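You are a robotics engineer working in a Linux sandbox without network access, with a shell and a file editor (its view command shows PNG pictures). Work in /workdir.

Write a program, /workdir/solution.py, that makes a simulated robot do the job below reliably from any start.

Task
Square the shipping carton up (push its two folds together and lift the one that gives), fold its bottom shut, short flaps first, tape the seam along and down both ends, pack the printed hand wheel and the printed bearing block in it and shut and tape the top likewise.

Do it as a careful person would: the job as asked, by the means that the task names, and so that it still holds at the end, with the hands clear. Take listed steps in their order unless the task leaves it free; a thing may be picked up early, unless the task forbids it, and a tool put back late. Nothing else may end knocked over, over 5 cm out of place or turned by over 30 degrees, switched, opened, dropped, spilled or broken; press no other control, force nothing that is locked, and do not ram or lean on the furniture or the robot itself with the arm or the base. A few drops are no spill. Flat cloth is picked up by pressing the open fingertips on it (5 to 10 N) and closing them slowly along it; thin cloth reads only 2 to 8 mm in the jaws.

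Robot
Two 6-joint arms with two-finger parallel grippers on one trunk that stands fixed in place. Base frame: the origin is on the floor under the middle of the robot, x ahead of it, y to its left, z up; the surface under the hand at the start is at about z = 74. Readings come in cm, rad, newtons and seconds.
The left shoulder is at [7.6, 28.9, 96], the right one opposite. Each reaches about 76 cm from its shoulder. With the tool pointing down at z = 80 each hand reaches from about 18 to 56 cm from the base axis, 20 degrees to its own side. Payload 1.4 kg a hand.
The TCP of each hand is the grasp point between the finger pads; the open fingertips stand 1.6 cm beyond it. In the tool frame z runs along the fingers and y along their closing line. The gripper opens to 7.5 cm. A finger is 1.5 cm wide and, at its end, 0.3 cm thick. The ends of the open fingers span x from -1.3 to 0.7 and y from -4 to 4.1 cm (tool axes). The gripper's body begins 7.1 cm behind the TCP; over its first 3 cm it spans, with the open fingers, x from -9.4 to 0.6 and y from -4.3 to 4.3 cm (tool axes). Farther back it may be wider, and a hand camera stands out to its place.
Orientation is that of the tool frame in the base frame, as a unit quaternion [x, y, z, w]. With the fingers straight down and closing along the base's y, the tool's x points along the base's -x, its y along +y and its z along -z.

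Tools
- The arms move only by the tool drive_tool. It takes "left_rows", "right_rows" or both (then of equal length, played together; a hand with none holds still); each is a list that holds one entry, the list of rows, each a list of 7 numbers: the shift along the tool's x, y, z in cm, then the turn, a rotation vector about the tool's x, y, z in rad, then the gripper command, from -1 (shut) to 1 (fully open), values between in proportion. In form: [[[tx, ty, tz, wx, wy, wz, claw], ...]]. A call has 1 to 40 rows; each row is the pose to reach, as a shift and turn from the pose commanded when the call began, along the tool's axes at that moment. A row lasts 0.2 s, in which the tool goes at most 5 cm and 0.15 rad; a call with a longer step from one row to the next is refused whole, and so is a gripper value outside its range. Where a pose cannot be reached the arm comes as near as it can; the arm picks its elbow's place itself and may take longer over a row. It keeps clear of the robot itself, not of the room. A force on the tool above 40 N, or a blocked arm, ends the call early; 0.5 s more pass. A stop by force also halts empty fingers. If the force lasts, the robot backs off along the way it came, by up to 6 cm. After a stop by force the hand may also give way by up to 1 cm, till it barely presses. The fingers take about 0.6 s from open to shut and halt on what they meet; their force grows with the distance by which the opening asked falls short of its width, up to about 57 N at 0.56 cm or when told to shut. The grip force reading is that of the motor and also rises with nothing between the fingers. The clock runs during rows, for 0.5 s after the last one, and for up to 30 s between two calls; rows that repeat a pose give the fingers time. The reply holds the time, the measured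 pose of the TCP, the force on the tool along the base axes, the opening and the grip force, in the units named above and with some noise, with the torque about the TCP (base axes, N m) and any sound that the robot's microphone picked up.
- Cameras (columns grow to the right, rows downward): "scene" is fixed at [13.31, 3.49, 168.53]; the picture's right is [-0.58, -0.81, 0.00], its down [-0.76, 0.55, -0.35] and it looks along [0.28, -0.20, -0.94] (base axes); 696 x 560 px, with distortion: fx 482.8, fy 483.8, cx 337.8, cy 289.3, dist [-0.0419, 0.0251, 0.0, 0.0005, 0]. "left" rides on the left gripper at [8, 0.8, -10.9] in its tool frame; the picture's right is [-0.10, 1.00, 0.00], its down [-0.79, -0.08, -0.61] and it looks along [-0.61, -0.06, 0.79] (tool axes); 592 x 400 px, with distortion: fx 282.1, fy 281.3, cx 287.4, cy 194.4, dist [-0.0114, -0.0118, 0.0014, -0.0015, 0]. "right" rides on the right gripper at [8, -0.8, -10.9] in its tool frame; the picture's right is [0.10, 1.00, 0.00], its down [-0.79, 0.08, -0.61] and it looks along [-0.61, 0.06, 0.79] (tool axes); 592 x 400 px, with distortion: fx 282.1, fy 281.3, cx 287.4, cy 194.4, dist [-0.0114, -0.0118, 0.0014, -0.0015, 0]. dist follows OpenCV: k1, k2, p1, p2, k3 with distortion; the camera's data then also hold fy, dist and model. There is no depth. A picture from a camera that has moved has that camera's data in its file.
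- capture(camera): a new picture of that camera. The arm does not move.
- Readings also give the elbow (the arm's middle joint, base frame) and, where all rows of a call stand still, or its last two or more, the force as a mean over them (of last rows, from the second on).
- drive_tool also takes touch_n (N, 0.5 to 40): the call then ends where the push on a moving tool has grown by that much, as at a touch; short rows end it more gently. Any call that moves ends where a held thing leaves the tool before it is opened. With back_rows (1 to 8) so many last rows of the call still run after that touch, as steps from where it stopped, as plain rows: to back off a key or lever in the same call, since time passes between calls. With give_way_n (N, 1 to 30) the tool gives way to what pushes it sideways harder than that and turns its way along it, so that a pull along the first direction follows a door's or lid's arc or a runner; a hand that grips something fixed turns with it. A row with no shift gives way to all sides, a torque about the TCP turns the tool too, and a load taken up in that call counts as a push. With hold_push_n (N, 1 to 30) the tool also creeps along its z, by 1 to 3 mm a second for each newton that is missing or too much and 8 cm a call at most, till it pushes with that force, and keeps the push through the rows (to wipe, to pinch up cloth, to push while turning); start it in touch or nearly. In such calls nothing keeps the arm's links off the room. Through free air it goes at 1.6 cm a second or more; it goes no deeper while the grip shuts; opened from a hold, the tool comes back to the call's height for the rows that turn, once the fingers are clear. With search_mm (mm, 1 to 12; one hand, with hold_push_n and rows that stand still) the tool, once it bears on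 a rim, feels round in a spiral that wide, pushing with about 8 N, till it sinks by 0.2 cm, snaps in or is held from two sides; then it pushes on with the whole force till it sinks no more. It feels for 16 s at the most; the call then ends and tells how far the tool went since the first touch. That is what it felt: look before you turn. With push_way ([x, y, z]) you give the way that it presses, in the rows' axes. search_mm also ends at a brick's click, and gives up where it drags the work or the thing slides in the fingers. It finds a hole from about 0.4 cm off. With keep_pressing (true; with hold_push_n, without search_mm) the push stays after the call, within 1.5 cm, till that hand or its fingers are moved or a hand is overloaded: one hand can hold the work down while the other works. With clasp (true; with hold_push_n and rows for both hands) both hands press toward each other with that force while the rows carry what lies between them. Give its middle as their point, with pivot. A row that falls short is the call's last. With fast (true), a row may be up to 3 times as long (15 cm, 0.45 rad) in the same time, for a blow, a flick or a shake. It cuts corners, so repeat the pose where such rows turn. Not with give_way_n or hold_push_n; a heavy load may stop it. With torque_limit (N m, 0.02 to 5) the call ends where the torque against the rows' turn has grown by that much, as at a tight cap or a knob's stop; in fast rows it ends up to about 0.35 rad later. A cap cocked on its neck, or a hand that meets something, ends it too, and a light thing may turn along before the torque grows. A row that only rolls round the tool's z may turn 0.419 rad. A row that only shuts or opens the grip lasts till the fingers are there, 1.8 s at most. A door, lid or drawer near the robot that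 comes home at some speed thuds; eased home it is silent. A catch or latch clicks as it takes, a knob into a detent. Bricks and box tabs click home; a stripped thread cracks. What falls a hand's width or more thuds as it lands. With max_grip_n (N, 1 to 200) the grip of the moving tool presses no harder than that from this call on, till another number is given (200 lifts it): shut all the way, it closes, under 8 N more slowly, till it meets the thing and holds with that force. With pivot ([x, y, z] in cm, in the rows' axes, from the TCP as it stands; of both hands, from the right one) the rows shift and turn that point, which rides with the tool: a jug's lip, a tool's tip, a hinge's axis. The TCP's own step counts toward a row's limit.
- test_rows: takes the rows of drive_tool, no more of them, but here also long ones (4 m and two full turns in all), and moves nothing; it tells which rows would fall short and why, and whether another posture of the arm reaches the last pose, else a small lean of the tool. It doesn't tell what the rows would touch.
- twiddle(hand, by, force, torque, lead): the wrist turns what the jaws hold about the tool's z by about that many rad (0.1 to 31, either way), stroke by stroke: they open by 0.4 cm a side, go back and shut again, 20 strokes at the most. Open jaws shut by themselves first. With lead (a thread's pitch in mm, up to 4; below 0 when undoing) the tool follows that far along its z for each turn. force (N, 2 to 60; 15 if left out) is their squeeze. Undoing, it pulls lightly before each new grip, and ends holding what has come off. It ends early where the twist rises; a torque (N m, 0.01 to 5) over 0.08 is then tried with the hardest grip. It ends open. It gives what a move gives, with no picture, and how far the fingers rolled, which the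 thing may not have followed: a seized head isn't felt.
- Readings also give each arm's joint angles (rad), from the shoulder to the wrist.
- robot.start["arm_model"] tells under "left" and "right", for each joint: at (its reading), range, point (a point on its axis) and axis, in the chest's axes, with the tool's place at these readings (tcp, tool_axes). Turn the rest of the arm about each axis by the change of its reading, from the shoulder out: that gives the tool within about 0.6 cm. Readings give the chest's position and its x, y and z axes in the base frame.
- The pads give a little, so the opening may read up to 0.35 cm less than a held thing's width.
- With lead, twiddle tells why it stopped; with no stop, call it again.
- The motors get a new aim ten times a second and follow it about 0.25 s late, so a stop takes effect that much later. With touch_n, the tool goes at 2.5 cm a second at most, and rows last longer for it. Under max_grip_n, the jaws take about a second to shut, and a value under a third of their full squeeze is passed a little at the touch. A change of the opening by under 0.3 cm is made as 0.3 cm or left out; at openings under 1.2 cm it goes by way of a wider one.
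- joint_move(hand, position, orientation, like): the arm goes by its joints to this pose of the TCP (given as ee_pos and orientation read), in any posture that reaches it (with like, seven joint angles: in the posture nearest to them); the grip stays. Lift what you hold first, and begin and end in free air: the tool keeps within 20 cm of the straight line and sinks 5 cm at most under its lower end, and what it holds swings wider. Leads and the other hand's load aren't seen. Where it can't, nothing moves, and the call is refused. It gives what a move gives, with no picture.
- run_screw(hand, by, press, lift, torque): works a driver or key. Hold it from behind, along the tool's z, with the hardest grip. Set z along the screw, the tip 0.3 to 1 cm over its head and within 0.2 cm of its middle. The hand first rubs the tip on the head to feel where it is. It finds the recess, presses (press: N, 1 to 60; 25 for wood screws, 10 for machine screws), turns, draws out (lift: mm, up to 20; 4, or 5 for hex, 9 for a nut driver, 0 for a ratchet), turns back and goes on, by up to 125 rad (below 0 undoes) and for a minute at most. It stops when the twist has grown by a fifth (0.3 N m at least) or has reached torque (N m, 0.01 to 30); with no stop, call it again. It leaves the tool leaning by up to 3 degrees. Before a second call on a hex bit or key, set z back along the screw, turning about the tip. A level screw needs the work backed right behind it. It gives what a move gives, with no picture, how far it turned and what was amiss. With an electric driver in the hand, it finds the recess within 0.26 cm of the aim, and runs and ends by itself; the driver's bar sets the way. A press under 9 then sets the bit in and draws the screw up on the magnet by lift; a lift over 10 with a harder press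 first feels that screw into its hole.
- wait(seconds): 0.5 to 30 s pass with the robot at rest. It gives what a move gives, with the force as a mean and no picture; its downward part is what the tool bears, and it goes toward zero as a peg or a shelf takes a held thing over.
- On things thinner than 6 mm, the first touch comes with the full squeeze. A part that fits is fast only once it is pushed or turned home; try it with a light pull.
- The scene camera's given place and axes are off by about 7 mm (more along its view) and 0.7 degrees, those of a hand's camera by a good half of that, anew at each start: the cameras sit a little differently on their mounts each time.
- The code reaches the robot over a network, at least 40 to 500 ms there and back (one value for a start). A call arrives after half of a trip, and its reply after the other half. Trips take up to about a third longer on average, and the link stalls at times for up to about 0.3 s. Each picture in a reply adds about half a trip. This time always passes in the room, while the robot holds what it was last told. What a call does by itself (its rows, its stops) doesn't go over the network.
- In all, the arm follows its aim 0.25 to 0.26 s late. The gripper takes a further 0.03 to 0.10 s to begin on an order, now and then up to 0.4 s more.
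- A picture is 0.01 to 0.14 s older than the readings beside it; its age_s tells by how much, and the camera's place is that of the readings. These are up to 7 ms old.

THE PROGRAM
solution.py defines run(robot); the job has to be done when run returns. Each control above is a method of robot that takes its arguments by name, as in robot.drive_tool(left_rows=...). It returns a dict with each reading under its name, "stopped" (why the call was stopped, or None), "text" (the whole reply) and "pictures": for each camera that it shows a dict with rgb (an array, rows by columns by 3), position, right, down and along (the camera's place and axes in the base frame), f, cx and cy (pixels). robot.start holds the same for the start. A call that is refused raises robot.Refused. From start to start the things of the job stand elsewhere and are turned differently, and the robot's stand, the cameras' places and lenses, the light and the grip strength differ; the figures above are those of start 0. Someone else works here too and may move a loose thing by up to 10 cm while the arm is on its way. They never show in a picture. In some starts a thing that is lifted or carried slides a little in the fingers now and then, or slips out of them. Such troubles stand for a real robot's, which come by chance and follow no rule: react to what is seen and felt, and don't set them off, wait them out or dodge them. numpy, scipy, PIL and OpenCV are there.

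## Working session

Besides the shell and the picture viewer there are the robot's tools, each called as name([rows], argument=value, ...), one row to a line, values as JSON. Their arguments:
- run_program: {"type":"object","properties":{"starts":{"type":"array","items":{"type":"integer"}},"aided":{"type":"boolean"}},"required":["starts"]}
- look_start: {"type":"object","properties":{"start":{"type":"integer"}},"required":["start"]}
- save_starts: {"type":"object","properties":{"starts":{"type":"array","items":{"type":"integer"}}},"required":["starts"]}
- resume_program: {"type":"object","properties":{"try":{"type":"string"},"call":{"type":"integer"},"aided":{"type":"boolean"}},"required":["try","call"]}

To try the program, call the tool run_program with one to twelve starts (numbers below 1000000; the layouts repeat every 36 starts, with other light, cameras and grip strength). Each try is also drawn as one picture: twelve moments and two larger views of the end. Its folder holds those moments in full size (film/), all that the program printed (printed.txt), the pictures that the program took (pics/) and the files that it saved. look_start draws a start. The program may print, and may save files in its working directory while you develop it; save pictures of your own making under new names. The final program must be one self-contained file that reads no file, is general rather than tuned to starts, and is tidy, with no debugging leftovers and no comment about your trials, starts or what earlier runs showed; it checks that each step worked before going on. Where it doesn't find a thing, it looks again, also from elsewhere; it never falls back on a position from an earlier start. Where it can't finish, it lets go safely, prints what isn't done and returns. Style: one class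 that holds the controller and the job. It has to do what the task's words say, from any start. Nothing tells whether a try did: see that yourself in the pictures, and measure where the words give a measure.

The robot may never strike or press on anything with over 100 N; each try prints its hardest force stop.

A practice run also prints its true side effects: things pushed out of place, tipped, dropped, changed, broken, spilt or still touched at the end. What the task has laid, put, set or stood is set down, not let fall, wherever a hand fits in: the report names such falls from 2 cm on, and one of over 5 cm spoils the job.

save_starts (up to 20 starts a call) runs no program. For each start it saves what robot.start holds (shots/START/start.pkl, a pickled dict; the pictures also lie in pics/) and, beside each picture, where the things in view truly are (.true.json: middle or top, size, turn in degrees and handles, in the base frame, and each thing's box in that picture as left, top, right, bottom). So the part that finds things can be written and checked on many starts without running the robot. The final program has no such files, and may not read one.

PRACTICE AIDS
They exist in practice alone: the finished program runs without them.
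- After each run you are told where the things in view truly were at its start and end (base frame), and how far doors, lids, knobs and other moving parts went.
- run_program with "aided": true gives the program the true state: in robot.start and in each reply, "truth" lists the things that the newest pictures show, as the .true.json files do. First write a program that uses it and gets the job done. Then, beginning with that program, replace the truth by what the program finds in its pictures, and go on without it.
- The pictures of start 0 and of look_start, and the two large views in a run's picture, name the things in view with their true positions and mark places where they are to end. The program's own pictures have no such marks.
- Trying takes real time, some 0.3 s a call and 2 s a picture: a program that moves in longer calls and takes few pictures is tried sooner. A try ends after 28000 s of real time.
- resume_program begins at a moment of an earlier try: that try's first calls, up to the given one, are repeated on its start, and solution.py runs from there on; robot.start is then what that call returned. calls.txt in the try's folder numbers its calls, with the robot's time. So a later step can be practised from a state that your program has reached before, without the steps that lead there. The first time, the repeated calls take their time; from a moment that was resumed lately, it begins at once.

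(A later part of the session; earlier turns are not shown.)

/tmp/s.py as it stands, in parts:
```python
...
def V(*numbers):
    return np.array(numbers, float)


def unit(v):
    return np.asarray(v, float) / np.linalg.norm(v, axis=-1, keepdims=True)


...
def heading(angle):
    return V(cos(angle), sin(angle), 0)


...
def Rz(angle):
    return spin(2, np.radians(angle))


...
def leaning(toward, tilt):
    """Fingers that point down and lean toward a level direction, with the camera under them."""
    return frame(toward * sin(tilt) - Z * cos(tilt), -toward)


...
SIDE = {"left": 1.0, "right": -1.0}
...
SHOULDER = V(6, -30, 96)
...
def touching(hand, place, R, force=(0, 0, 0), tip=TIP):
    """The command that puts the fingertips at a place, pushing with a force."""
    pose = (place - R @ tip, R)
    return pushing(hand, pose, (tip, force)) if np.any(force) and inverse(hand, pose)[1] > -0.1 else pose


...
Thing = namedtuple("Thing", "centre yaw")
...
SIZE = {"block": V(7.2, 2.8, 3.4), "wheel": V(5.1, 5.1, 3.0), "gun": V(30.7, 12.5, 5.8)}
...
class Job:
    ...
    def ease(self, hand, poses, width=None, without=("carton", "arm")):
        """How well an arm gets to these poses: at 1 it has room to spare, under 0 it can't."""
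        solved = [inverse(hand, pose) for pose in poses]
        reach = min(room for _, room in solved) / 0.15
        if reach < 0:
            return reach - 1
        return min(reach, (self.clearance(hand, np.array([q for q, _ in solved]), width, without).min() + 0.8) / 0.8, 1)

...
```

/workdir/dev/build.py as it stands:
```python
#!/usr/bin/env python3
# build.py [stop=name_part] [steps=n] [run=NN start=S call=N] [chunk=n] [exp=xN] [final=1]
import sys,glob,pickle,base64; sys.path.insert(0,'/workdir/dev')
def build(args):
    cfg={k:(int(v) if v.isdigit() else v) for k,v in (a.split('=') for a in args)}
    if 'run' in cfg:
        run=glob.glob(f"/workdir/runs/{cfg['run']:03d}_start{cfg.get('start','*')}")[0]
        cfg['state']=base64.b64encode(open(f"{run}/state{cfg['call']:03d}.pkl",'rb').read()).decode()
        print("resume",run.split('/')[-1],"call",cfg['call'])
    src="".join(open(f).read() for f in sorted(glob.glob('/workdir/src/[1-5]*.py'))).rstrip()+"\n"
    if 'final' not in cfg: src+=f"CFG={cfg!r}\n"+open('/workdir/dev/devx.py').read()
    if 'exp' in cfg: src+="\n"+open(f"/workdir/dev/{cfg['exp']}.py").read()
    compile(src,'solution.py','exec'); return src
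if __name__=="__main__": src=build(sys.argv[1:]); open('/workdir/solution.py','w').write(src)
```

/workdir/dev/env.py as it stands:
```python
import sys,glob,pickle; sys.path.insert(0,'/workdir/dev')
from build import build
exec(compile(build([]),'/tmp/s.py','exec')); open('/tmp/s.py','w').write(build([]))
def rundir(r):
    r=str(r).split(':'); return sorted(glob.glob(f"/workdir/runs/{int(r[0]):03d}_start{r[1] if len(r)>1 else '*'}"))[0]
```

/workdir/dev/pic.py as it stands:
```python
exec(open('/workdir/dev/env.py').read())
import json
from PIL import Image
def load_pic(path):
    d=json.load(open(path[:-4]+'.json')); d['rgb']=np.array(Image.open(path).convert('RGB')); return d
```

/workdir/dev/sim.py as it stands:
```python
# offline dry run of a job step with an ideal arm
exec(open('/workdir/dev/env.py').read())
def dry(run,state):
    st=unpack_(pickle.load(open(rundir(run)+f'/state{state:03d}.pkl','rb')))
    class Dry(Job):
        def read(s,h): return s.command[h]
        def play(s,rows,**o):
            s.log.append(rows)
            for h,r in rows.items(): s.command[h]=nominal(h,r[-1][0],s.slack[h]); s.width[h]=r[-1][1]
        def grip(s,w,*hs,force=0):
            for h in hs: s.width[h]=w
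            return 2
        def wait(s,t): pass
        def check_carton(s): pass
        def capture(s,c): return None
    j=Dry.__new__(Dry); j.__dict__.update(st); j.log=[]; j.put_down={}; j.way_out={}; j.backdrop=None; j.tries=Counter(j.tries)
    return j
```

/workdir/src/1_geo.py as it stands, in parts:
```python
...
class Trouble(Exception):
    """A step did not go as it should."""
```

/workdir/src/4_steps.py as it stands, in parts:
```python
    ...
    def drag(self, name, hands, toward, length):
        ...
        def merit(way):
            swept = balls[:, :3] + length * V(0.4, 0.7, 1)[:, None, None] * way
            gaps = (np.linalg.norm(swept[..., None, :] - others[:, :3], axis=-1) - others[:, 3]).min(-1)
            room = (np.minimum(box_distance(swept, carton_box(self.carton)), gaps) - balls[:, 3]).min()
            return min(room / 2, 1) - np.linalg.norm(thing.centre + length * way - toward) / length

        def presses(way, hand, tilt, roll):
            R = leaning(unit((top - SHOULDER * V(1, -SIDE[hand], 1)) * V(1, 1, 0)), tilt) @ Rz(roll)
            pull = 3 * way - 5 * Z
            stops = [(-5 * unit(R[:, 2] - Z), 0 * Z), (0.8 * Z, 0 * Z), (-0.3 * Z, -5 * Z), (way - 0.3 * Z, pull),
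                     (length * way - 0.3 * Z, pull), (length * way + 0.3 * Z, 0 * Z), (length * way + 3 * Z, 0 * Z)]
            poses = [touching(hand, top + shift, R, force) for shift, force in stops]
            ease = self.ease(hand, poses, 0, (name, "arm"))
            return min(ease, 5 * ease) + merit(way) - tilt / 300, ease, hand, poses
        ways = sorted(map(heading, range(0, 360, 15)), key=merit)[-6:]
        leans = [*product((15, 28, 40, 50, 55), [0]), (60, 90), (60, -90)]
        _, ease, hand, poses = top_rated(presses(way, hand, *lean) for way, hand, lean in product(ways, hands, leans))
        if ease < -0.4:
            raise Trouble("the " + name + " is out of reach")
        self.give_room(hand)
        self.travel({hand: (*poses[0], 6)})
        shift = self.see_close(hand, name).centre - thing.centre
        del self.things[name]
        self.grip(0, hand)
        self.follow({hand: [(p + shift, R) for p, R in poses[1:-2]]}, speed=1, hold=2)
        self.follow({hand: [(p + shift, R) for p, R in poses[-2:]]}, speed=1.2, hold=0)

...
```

```bash
cd /workdir; cat > /tmp/t10.py <<'EOF'
exec(open('/workdir/dev/sim.py').read())
j0=lambda:dry('128:348',int(re.search(r'STEP 1 .* call (\d+)',open(rundir('128:348')+'/log.txt').read())[1]))
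j=j0(); print(j.things, j.side, j.edge)
for c in (V(71.4,3.9,75.7),V(73.6,3.5,75.7)):
  j.things['block']=Thing(c,39); top=c+SIZE['block'][2]/2*Z; hand='left'
  for a in (135,150,165,180,195):
    way=heading(a)
    for tilt,roll in ((50,0),(55,0),(60,90),(60,-90),(55,45),(55,-45)):
        R = leaning(unit((top - SHOULDER * V(1, -SIDE[hand], 1)) * V(1, 1, 0)), tilt) @ Rz(roll)
        pull = 3 * way - 5 * Z; length=8
        stops = [(-5 * unit(R[:, 2] - Z), 0 * Z), (0.8 * Z, 0 * Z), (-0.3 * Z, -5 * Z), (way - 0.3 * Z, pull),
                     (length * way - 0.3 * Z, pull), (length * way + 0.3 * Z, 0 * Z), (length * way + 3 * Z, 0 * Z)]
        poses = [touching(hand, top + shift, R, force) for shift, force in stops]
        print(c,a,tilt,roll,[round(float(j.ease(hand,[p],0,('block','arm'))),1) for p in poses],[round(float(j.ease(hand,[p],0,('block','arm','wheel','carton'))),1) for p in poses])
EOF
python3 /tmp/t10.py
```

```text
{'block': Thing(centre=array([68.3, -0.8, 75.7]), yaw=np.float64(-50.37775230025671)), 'wheel': Thing(centre=array([51.8, 12.2, 75.5]), yaw=np.float64(0.0)), 'gun': Thing(centre=array([ 56.4, -54. ,  76.9]), yaw=np.float64(9.271639923457737))} 15.25 34.25
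[71.4  3.9 75.7] 135 50 0 [1.0, -1.0, 0.0, -0.0, 0.4, 1.0, 1.0] [1.0, -1.0, 0.0, 0.2, 0.4, 1.0, 1.0]
[71.4  3.9 75.7] 135 55 0 [1.0, 1.0, -0.5, -2.0, -0.1, 1.0, 1.0] [1.0, 1.0, 0.9, -0.3, -0.1, 1.0, 1.0]
[71.4  3.9 75.7] 135 60 90 [1.0, 1.0, -0.4, -1.5, -1.3, 1.0, 1.0] [1.0, 1.0, -0.4, -1.5, -1.3, 1.0, 1.0]
[71.4  3.9 75.7] 135 60 -90 [1.0, 1.0, -0.4, -1.6, -1.2, 1.0, 1.0] [1.0, 1.0, -0.4, -1.6, -1.2, 1.0, 1.0]
[71.4  3.9 75.7] 135 55 45 [1.0, 1.0, 0.6, -0.6, -0.4, 1.0, 1.0] [1.0, 1.0, 0.6, -0.6, -0.4, 1.0, 1.0]
[71.4  3.9 75.7] 135 55 -45 [1.0, 1.0, 0.6, -0.7, -0.4, 1.0, 1.0] [1.0, 1.0, 0.6, -0.7, -0.4, 1.0, 1.0]
[71.4  3.9 75.7] 150 50 0 [1.0, -1.0, 0.0, -0.2, 0.3, 1.0, 1.0] [1.0, -1.0, 0.0, 0.1, 0.3, 1.0, 1.0]
[71.4  3.9 75.7] 150 55 0 [1.0, 1.0, -0.5, -2.2, -0.2, 0.8, 1.0] [1.0, 1.0, 0.9, -0.4, -0.2, 1.0, 1.0]
[71.4  3.9 75.7] 150 60 90 [1.0, 1.0, -0.4, -1.6, -2.1, 1.0, 1.0] [1.0, 1.0, -0.4, -1.6, -1.4, 1.0, 1.0]
[71.4  3.9 75.7] 150 60 -90 [1.0, 1.0, -0.4, -1.6, -1.3, 1.0, 1.0] [1.0, 1.0, -0.4, -1.6, -1.3, 1.0, 1.0]
[71.4  3.9 75.7] 150 55 45 [1.0, 1.0, 0.6, -0.7, -0.5, 1.0, 1.0] [1.0, 1.0, 0.6, -0.7, -0.5, 1.0, 1.0]
[71.4  3.9 75.7] 150 55 -45 [1.0, 1.0, 0.6, -0.8, -0.5, 1.0, 1.0] [1.0, 1.0, 0.6, -0.8, -0.5, 1.0, 1.0]
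[71.4  3.9 75.7] 165 50 0 [1.0, -1.0, 0.0, -0.2, 0.3, 1.0, 1.0] [1.0, -1.0, 0.0, 0.1, 0.3, 1.0, 1.0]
[71.4  3.9 75.7] 165 55 0 [1.0, 1.0, -0.5, -2.3, -0.2, 0.6, 1.0] [1.0, 1.0, 0.9, -0.4, -0.2, 1.0, 1.0]
[71.4  3.9 75.7] 165 60 90 [1.0, 1.0, -0.4, -1.6, -1.3, 1.0, 1.0] [1.0, 1.0, -0.4, -1.6, -1.3, 1.0, 1.0]
[71.4  3.9 75.7] 165 60 -90 [1.0, 1.0, -0.4, -1.6, -2.2, 1.0, 1.0] [1.0, 1.0, -0.4, -1.6, -1.4, 1.0, 1.0]
[71.4  3.9 75.7] 165 55 45 [1.0, 1.0, 0.6, -0.8, -0.5, 1.0, 1.0] [1.0, 1.0, 0.6, -0.8, -0.5, 1.0, 1.0]
[71.4  3.9 75.7] 165 55 -45 [1.0, 1.0, 0.6, -0.7, -0.5, 1.0, 1.0] [1.0, 1.0, 0.6, -0.7, -0.5, 1.0, 1.0]
[71.4  3.9 75.7] 180 50 0 [1.0, -1.0, 0.0, -0.2, 0.4, 1.0, 1.0] [1.0, -1.0, 0.0, 0.2, 0.4, 1.0, 1.0]
[71.4  3.9 75.7] 180 55 0 [1.0, 1.0, -0.5, -2.2, -0.1, 1.0, 1.0] [1.0, 1.0, 0.9, -0.3, -0.1, 1.0, 1.0]
[71.4  3.9 75.7] 180 60 90 [1.0, 1.0, -0.4, -1.6, -1.2, 1.0, 1.0] [1.0, 1.0, -0.4, -1.6, -1.2, 1.0, 1.0]
[71.4  3.9 75.7] 180 60 -90 [1.0, 1.0, -0.4, -1.5, -1.6, 1.0, 1.0] [1.0, 1.0, -0.4, -1.5, -1.3, 1.0, 1.0]
[71.4  3.9 75.7] 180 55 45 [1.0, 1.0, 0.6, -0.7, -0.4, 1.0, 1.0] [1.0, 1.0, 0.6, -0.7, -0.4, 1.0, 1.0]
[71.4  3.9 75.7] 180 55 -45 [1.0, 1.0, 0.6, -0.6, -0.4, 1.0, 1.0] [1.0, 1.0, 0.6, -0.6, -0.4, 1.0, 1.0]
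[71.4  3.9 75.7] 195 50 0 [1.0, -1.0, 0.0, -0.0, 0.6, 1.0, 1.0] [1.0, -1.0, 0.0, 0.3, 0.6, 1.0, 1.0]
[71.4  3.9 75.7] 195 55 0 [1.0, 1.0, -0.5, -2.0, 0.1, 1.0, 1.0] [1.0, 1.0, 0.9, -0.2, 0.1, 1.0, 1.0]
[71.4  3.9 75.7] 195 60 90 [1.0, 1.0, -0.4, -1.5, -1.1, 1.0, 1.0] [1.0, 1.0, -0.4, -1.5, -1.1, 1.0, 1.0]
[71.4  3.9 75.7] 195 60 -90 [1.0, 1.0, -0.4, -1.3, -1.2, 1.0, 1.0] [1.0, 1.0, -0.4, -1.3, -1.2, 1.0, 1.0]
[71.4  3.9 75.7] 195 55 45 [1.0, 1.0, 0.6, -0.6, -0.2, 1.0, 1.0] [1.0, 1.0, 0.6, -0.6, -0.2, 1.0, 1.0]
[71.4  3.9 75.7] 195 55 -45 [1.0, 1.0, 0.6, -0.4, -0.3, 1.0, 1.0] [1.0, 1.0, 0.6, -0.4, -0.3, 1.0, 1.0]
[73.6  3.5 75.7] 135 50 0 [-1.3, -2.5, -2.5, -1.8, 0.3, 1.0, 1.0] [-1.3, -2.5, -2.5, -1.8, 0.3, 1.0, 1.0]
[73.6  3.5 75.7] 135 55 0 [1.0, -1.3, 0.0, -0.4, -0.2, 1.0, 1.0] [1.0, -1.3, 0.0, -0.4, -0.2, 1.0, 1.0]
[73.6  3.5 75.7] 135 60 90 [1.0, 1.0, -0.5, -1.6, -1.4, 1.0, 1.0] [1.0, 1.0, -0.5, -1.6, -1.4, 1.0, 1.0]
[73.6  3.5 75.7] 135 60 -90 [1.0, 1.0, -0.5, -1.7, -1.3, 1.0, 1.0] [1.0, 1.0, -0.5, -1.7, -1.3, 1.0, 1.0]
[73.6  3.5 75.7] 135 55 45 [1.0, 0.1, 0.1, -0.7, -0.5, 1.0, 1.0] [1.0, 0.1, 0.1, -0.7, -0.5, 1.0, 1.0]
[73.6  3.5 75.7] 135 55 -45 [1.0, 0.1, 0.1, -0.8, -0.5, 1.0, 1.0] [1.0, 0.1, 0.1, -0.8, -0.5, 1.0, 1.0]
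[73.6  3.5 75.7] 150 50 0 [-1.3, -2.5, -2.5, -1.8, 0.2, 1.0, 1.0] [-1.3, -2.5, -2.5, -1.8, 0.2, 1.0, 1.0]
[73.6  3.5 75.7] 150 55 0 [1.0, -1.3, 0.0, -0.5, -0.3, -0.0, 1.0] [1.0, -1.3, 0.0, -0.5, -0.3, 1.0, 1.0]
[73.6  3.5 75.7] 150 60 90 [1.0, 1.0, -0.5, -1.7, -1.5, 1.0, 1.0] [1.0, 1.0, -0.5, -1.7, -1.5, 1.0, 1.0]
[73.6  3.5 75.7] 150 60 -90 [1.0, 1.0, -0.5, -1.7, -1.4, 1.0, 1.0] [1.0, 1.0, -0.5, -1.7, -1.4, 1.0, 1.0]
[73.6  3.5 75.7] 150 55 45 [1.0, 0.1, 0.1, -0.8, -0.6, 1.0, 1.0] [1.0, 0.1, 0.1, -0.8, -0.6, 1.0, 1.0]
[73.6  3.5 75.7] 150 55 -45 [1.0, 0.1, 0.1, -0.8, -0.6, 1.0, 1.0] [1.0, 0.1, 0.1, -0.8, -0.6, 1.0, 1.0]
[73.6  3.5 75.7] 165 50 0 [-1.3, -2.5, -2.5, -1.8, 0.2, 1.0, 1.0] [-1.3, -2.5, -2.5, -1.8, 0.2, 1.0, 1.0]
[73.6  3.5 75.7] 165 55 0 [1.0, -1.3, 0.0, -0.5, -0.3, -0.5, 1.0] [1.0, -1.3, 0.0, -0.5, -0.3, 1.0, 1.0]
[73.6  3.5 75.7] 165 60 90 [1.0, 1.0, -0.5, -1.7, -1.4, 1.0, 1.0] [1.0, 1.0, -0.5, -1.7, -1.4, 1.0, 1.0]
[73.6  3.5 75.7] 165 60 -90 [1.0, 1.0, -0.5, -1.7, -1.5, 1.0, 1.0] [1.0, 1.0, -0.5, -1.7, -1.5, 1.0, 1.0]
[73.6  3.5 75.7] 165 55 45 [1.0, 0.1, 0.1, -0.8, -0.6, 1.0, 1.0] [1.0, 0.1, 0.1, -0.8, -0.6, 1.0, 1.0]
[73.6  3.5 75.7] 165 55 -45 [1.0, 0.1, 0.1, -0.8, -0.6, 1.0, 1.0] [1.0, 0.1, 0.1, -0.8, -0.6, 1.0, 1.0]
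[73.6  3.5 75.7] 180 50 0 [-1.3, -2.5, -2.5, -1.8, 0.3, 1.0, 1.0] [-1.3, -2.5, -2.5, -1.8, 0.3, 1.0, 1.0]
[73.6  3.5 75.7] 180 55 0 [1.0, -1.3, 0.0, -0.4, -0.2, 0.2, 1.0] [1.0, -1.3, 0.0, -0.4, -0.2, 1.0, 1.0]
[73.6  3.5 75.7] 180 60 90 [1.0, 1.0, -0.5, -1.7, -1.3, 1.0, 1.0] [1.0, 1.0, -0.5, -1.7, -1.3, 1.0, 1.0]
[73.6  3.5 75.7] 180 60 -90 [1.0, 1.0, -0.5, -1.6, -1.4, 1.0, 1.0] [1.0, 1.0, -0.5, -1.6, -1.4, 1.0, 1.0]
[73.6  3.5 75.7] 180 55 45 [1.0, 0.1, 0.1, -0.8, -0.5, 1.0, 1.0] [1.0, 0.1, 0.1, -0.8, -0.5, 1.0, 1.0]
[73.6  3.5 75.7] 180 55 -45 [1.0, 0.1, 0.1, -0.7, -0.5, 1.0, 1.0] [1.0, 0.1, 0.1, -0.7, -0.5, 1.0, 1.0]
[73.6  3.5 75.7] 195 50 0 [-1.3, -2.5, -2.5, -1.9, 0.5, 1.0, 1.0] [-1.3, -2.5, -2.5, -1.9, 0.5, 1.0, 1.0]
[73.6  3.5 75.7] 195 55 0 [1.0, -1.3, 0.0, -0.2, -0.0, 1.0, 1.0] [1.0, -1.3, 0.0, -0.2, -0.0, 1.0, 1.0]
[73.6  3.5 75.7] 195 60 90 [1.0, 1.0, -0.5, -1.6, -1.2, 1.0, 1.0] [1.0, 1.0, -0.5, -1.6, -1.2, 1.0, 1.0]
[73.6  3.5 75.7] 195 60 -90 [1.0, 1.0, -0.5, -1.4, -1.3, 1.0, 1.0] [1.0, 1.0, -0.5, -1.4, -1.3, 1.0, 1.0]
[73.6  3.5 75.7] 195 55 45 [1.0, 0.1, 0.1, -0.6, -0.3, 1.0, 1.0] [1.0, 0.1, 0.1, -0.6, -0.3, 1.0, 1.0]
[73.6  3.5 75.7] 195 55 -45 [1.0, 0.1, 0.1, -0.5, -0.3, 1.0, 1.0] [1.0, 0.1, 0.1, -0.5, -0.3, 1.0, 1.0]
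```

```bash
cd /workdir; python3 - <<'EOF'
s=open('src/4_steps.py').read()
old=s[s.index("            pull = 3 * way - 5 * Z\n"):s.index("        ways = sorted(map(heading, range(0, 360, 15)), key=merit)[-6:]")]
new='''            pull = 3 * way - 5 * Z
            stops = [(-5 * unit(R[:, 2] - Z), 0), (0.8 * Z, 0), (-0.3 * Z, -5 * Z), (way - 0.3 * Z, pull),
                     (length * way - 0.3 * Z, pull), (length * way + 0.3 * Z, 0), (length * way + 3 * Z, 0)]
            free, poses = ([touching(hand, top + shift, R, share * force * np.ones(3)) for shift, force in stops]
                           for share in (0, 1))
            ease = self.ease(hand, free, 0, (name, "arm"))
            return min(ease, 5 * ease) + merit(way) - tilt / 300, ease, hand, poses
'''
s=s.replace(old,new)
s=s.replace("leans = [*product((15, 28, 40, 50, 55), [0]), (60, 90), (60, -90)]","leans = [*product((15, 28, 40, 50, 56), [0]), (62, 60), (62, -60)]")
s=s.replace("if ease < -0.4:\n            raise Trouble(\"the \" + name + \" is out of reach\")","if ease < 0:\n            raise Trouble(\"the \" + name + \" is out of reach\")")
open('src/4_steps.py','w').write(s)
EOF
grep -n "def touching" -A10 src/1_geo.py; python3 /tmp/t8.py; python3 dev/build.py exp=x80 cls=Stage stop=stand_the_carton
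```

```text
203:def touching(hand, place, R, force=(0, 0, 0), tip=TIP):
204-    """The command that puts the fingertips at a place, pushing with a force."""
205-    pose = (place - R @ tip, R)
206-    return pushing(hand, pose, (tip, force)) if np.any(force) and inverse(hand, pose)[1] > -0.1 else pose
207-
208-
209-def arm_balls(hand, q, width, load=None):
210-    """Middles and radii of the balls that cover an arm and its load (balls in tool axes)."""
211-    mirror = V(1, -SIDE[hand], 1)
212-    finger = BALLS[4][:, :3] + V(0, width / 2, 0)
213-    tool = [BALLS[3][:, :3] * mirror, finger, finger * V(1, -1, 1)] + ([] if load is None else [load[:, :3]])
[68.2 -0.7 75.7] [48.8  1.8 75.7] right [61.3  3.3 80.4] 50 0.13295984268188477
[69.9 -0.4 75.7] [48.8  1.8 75.7] left [62.2  1.7 80.4] 56 0.11788296699523926
[71.4  3.9 75.7] [48.8  2.8 75.7] left [63.4  3.9 80.4] 62 0.10753870010375977
[73.6  3.5 75.7] [48.8  2.8 75.7] left [65.6  3.5 80.4] 62 0.1034390926361084
[75.   3.5 75.7] [48.8  2.8 75.7] left [67.   3.5 80.4] 62 0.09794282913208008
[ 63.3 -30.5  76.9] [ 52.2 -48.   76.9] right [ 53.9 -39.6  82.8] 28 0.07640242576599121
[ 65.4 -39.8  76.9] [ 52.2 -48.   76.9] right [ 51.3 -46.   82.8] 28 0.0809016227722168
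```

```bash
cd /workdir; python3 dev/tidy.py; python3 dev/build.py final=1; wc -l solution.py; python3 -m pyflakes solution.py 2>&1 | head; awk 'length>120' solution.py | wc -l; cp solution.py /tmp/final_136.py; rm -rf /tmp/src_136; cp -r src /tmp/src_136
```

```text
2174 solution.py
python3.13: No module named pyflakes
0
```

run_program(starts=[386])

```text
start 386: the program ran to its end; ended at 1137 s after 430 calls; force stops 0; side effects: none; picture: runs/136_start386/film.png
truly, at the start (base frame, cm): shipping carton middle [36.1, -23.2, 74.2], turned -71.0 degrees; printed hand wheel middle [34.0, -5.9, 75.5], turned 69.0 degrees; shipping carton inside top [32.1, -24.6, 81.8], turned -71.0 degrees; printed bearing block middle [47.0, -1.5, 75.7], turned -5.0 degrees; shipping carton back bottom flap middle [32.7, -40.2, 75.1], turned to 0.0 degrees (shut 90.0, open 0.0); shipping carton back wall middle [40.9, -37.4, 75.1], turned to 178.0 degrees (shut 90.0, open 0.0); shipping carton front bottom flap middle [27.9, -26.0, 74.2], turned to 0.0 degrees (shut 90.0, open 0.0); shipping carton back top flap middle [49.1, -34.6, 75.1], turned to 0.0 degrees (shut 90.0, open 0.0); shipping carton left bottom flap middle [27.3, -23.0, 74.8], turned to 0.0 degrees (shut 90.0, open 0.0); shipping carton left wall middle [35.1, -20.4, 74.8], turned to 2.0 degrees (shut 90.0, open 0.0); red tape gun middle [46.1, -60.2, 76.9], turned 16.0 degrees; shipping carton front top flap middle [44.2, -20.4, 74.2], turned to 0.0 degrees (shut 90.0, open 0.0); shipping carton left top flap middle [42.9, -17.7, 74.8], turned to 0.0 degrees (shut 90.0, open 0.0); stepper driver middle [41.5, -74.0, 75.1], turned 82.0 degrees; stepper driver middle [48.9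, -74.0, 75.1], turned -5.0 degrees; stepper driver middle [37.7, -79.5, 75.1], turned -90.0 degrees
truly, at the end (base frame, cm): shipping carton middle [47.4, 4.5, 79.0], turned -18.0 degrees; printed hand wheel middle [44.7, -5.0, 75.9], turned -175.0 degrees; shipping carton inside top [45.0, -2.8, 74.8], turned -18.0 degrees; red tape gun middle [46.4, -60.6, 76.9], turned 16.0 degrees; stepper driver middle [41.5, -74.0, 75.1], turned 82.0 degrees; stepper driver middle [48.9, -74.0, 75.1], turned -5.0 degrees; stepper driver middle [37.7, -79.5, 75.1], turned -90.0 degrees; stepper driver middle [45.2, -79.5, 75.1], turned -98.0 degrees; stepper driver middle [52.7, -79.5, 75.1], turned 100.0 degrees; control unit middle [48.2, -96.0, 78.6], turned -90.0 degrees; fan mount middle [34.2, -96.0, 74.7], turned -90.0 degrees
truly, parts that move: shipping carton back bottom flap turns from 90 (shut) to 0 (open) degrees: 0 at the start, -5.6 to 90.7 on the way, 90.2 at the end; shipping carton back wall turns from 90 (shut) to 0 (open) degrees: 178 at the start, 45 to 178 on the way, 90.8 at the end; shipping carton front bottom flap turns from 90 (shut) to 0 (open) degrees: 0 at the start, -0.4 to 90.6 on the way, 90 at the end; shipping carton back top flap turns from 90 (shut) to 0 (open) degrees: 0 at the start, -0.8 to 90.5 on the way, 90.4 at the end; shipping carton left bottom flap turns from 90 (shut) to 0 (open) degrees: 0 at the start, -0.6 to 158.5 on the way, 89.7 at the end; shipping carton left wall turns from 90 (shut) to 0 (open) degrees: 2 at the start, 2 to 135 on the way, 89.2 at the end; shipping carton front top flap turns from 90 (shut) to 0 (open) degrees: 0 at the start, -1 to 90.6 on the way, 90.6 at the end; shipping carton left top flap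 turns from 90 (shut) to 0 (open) degrees: 0 at the start, -5.6 to 155.4 on the way, 95 at the end
Done: the carton is packed and taped.
```

```bash
cd /workdir; cat dev/endv.py; python3 dev/endv.py 136; cmp solution.py /tmp/final_136.py && echo same; cat runs/136_start386/printed.txt
```

```text
# montage of the last scene picture that the program took in each start of a run, cut to the carton
exec(open('/workdir/dev/pic.py').read())
import sys
ims=[]
for d in sorted(glob.glob(f'/workdir/runs/{int(sys.argv[1]):03d}_start*')):
    p=load_pic(sorted(glob.glob(d+'/pics/*scene.png'))[-1]); v=view_of(p)
    pts=V(*product(np.arange(36,54,1.5),np.arange(-20,8,1.5),[82])); around=V(*product((-7,0,7),(-5,0,5),(0,)))
    c=pts[np.argmax(sample(np.float32(ramp(v.red+v.yellow,.1,.3)*ramp(v.bright,-1.2,-.7)),project(v,pts[:,None]+around)).sum(1))]
    px=project(v,c); r=19*v.lens[0]/depth(v,c)
    im=cv2.resize(cv2.getRectSubPix(p['rgb'],(int(2*r),int(2*r)),tuple(map(float,px))),(250,250),interpolation=cv2.INTER_CUBIC)
    cv2.putText(im,d.split('start')[1],(3,16),0,.6,(0,255,255),2); ims.append(im)
ims+=[0*ims[0]]*(-len(ims)%4)
Image.fromarray(np.vstack([np.hstack(ims[i:i+4]) for i in range(0,len(ims),4)])).save('/tmp/a.png')
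same
Done: the carton is packed and taped.
```

View /workdir/runs/136_start386/film.png

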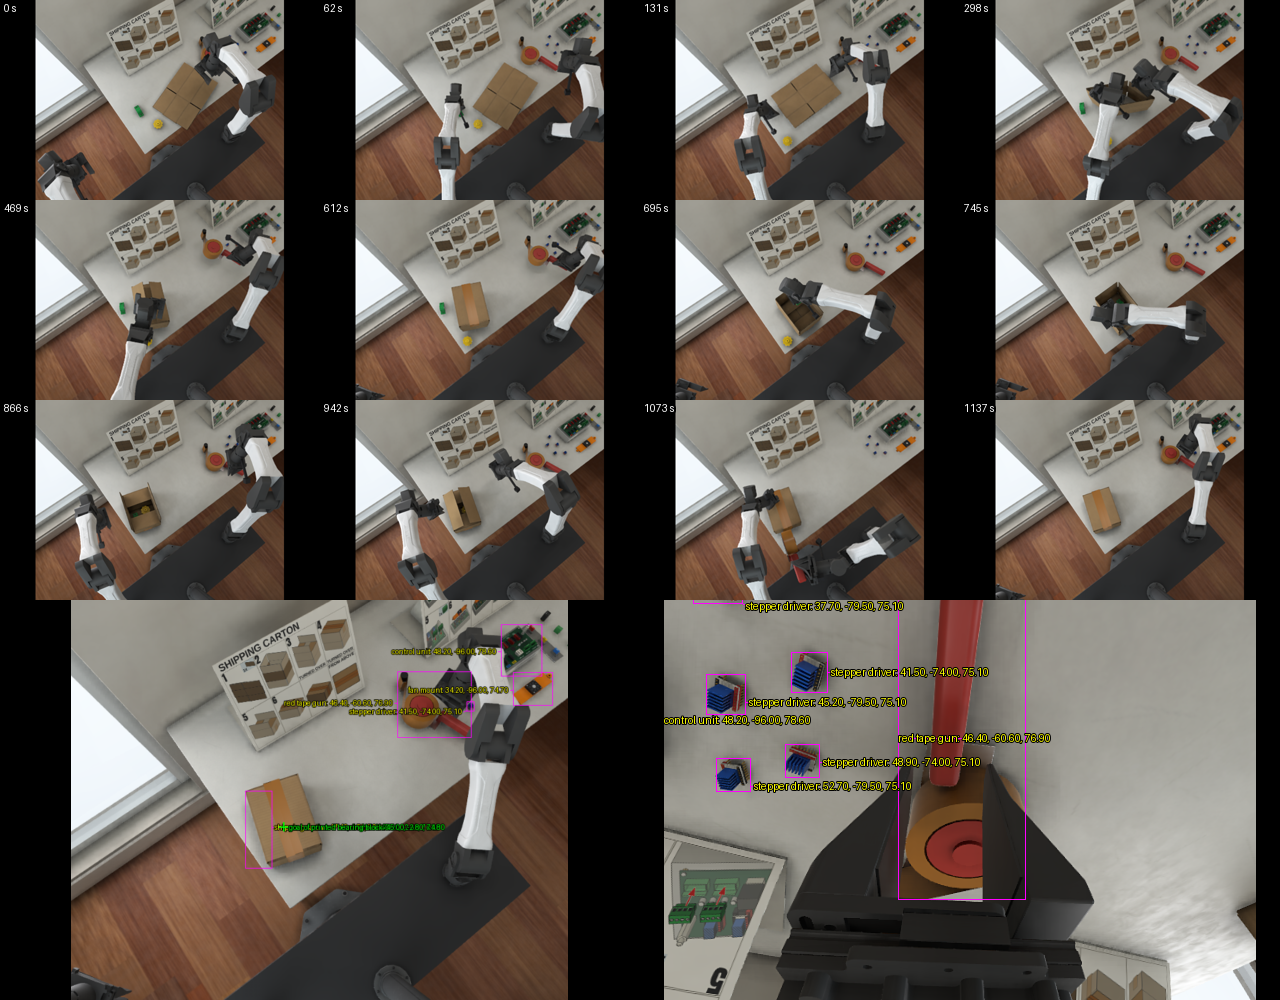

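```bash
cd /workdir; python3 dev/build.py exp=x80 cls=Stage stop=stand_the_carton
```

```text
(no output)
```

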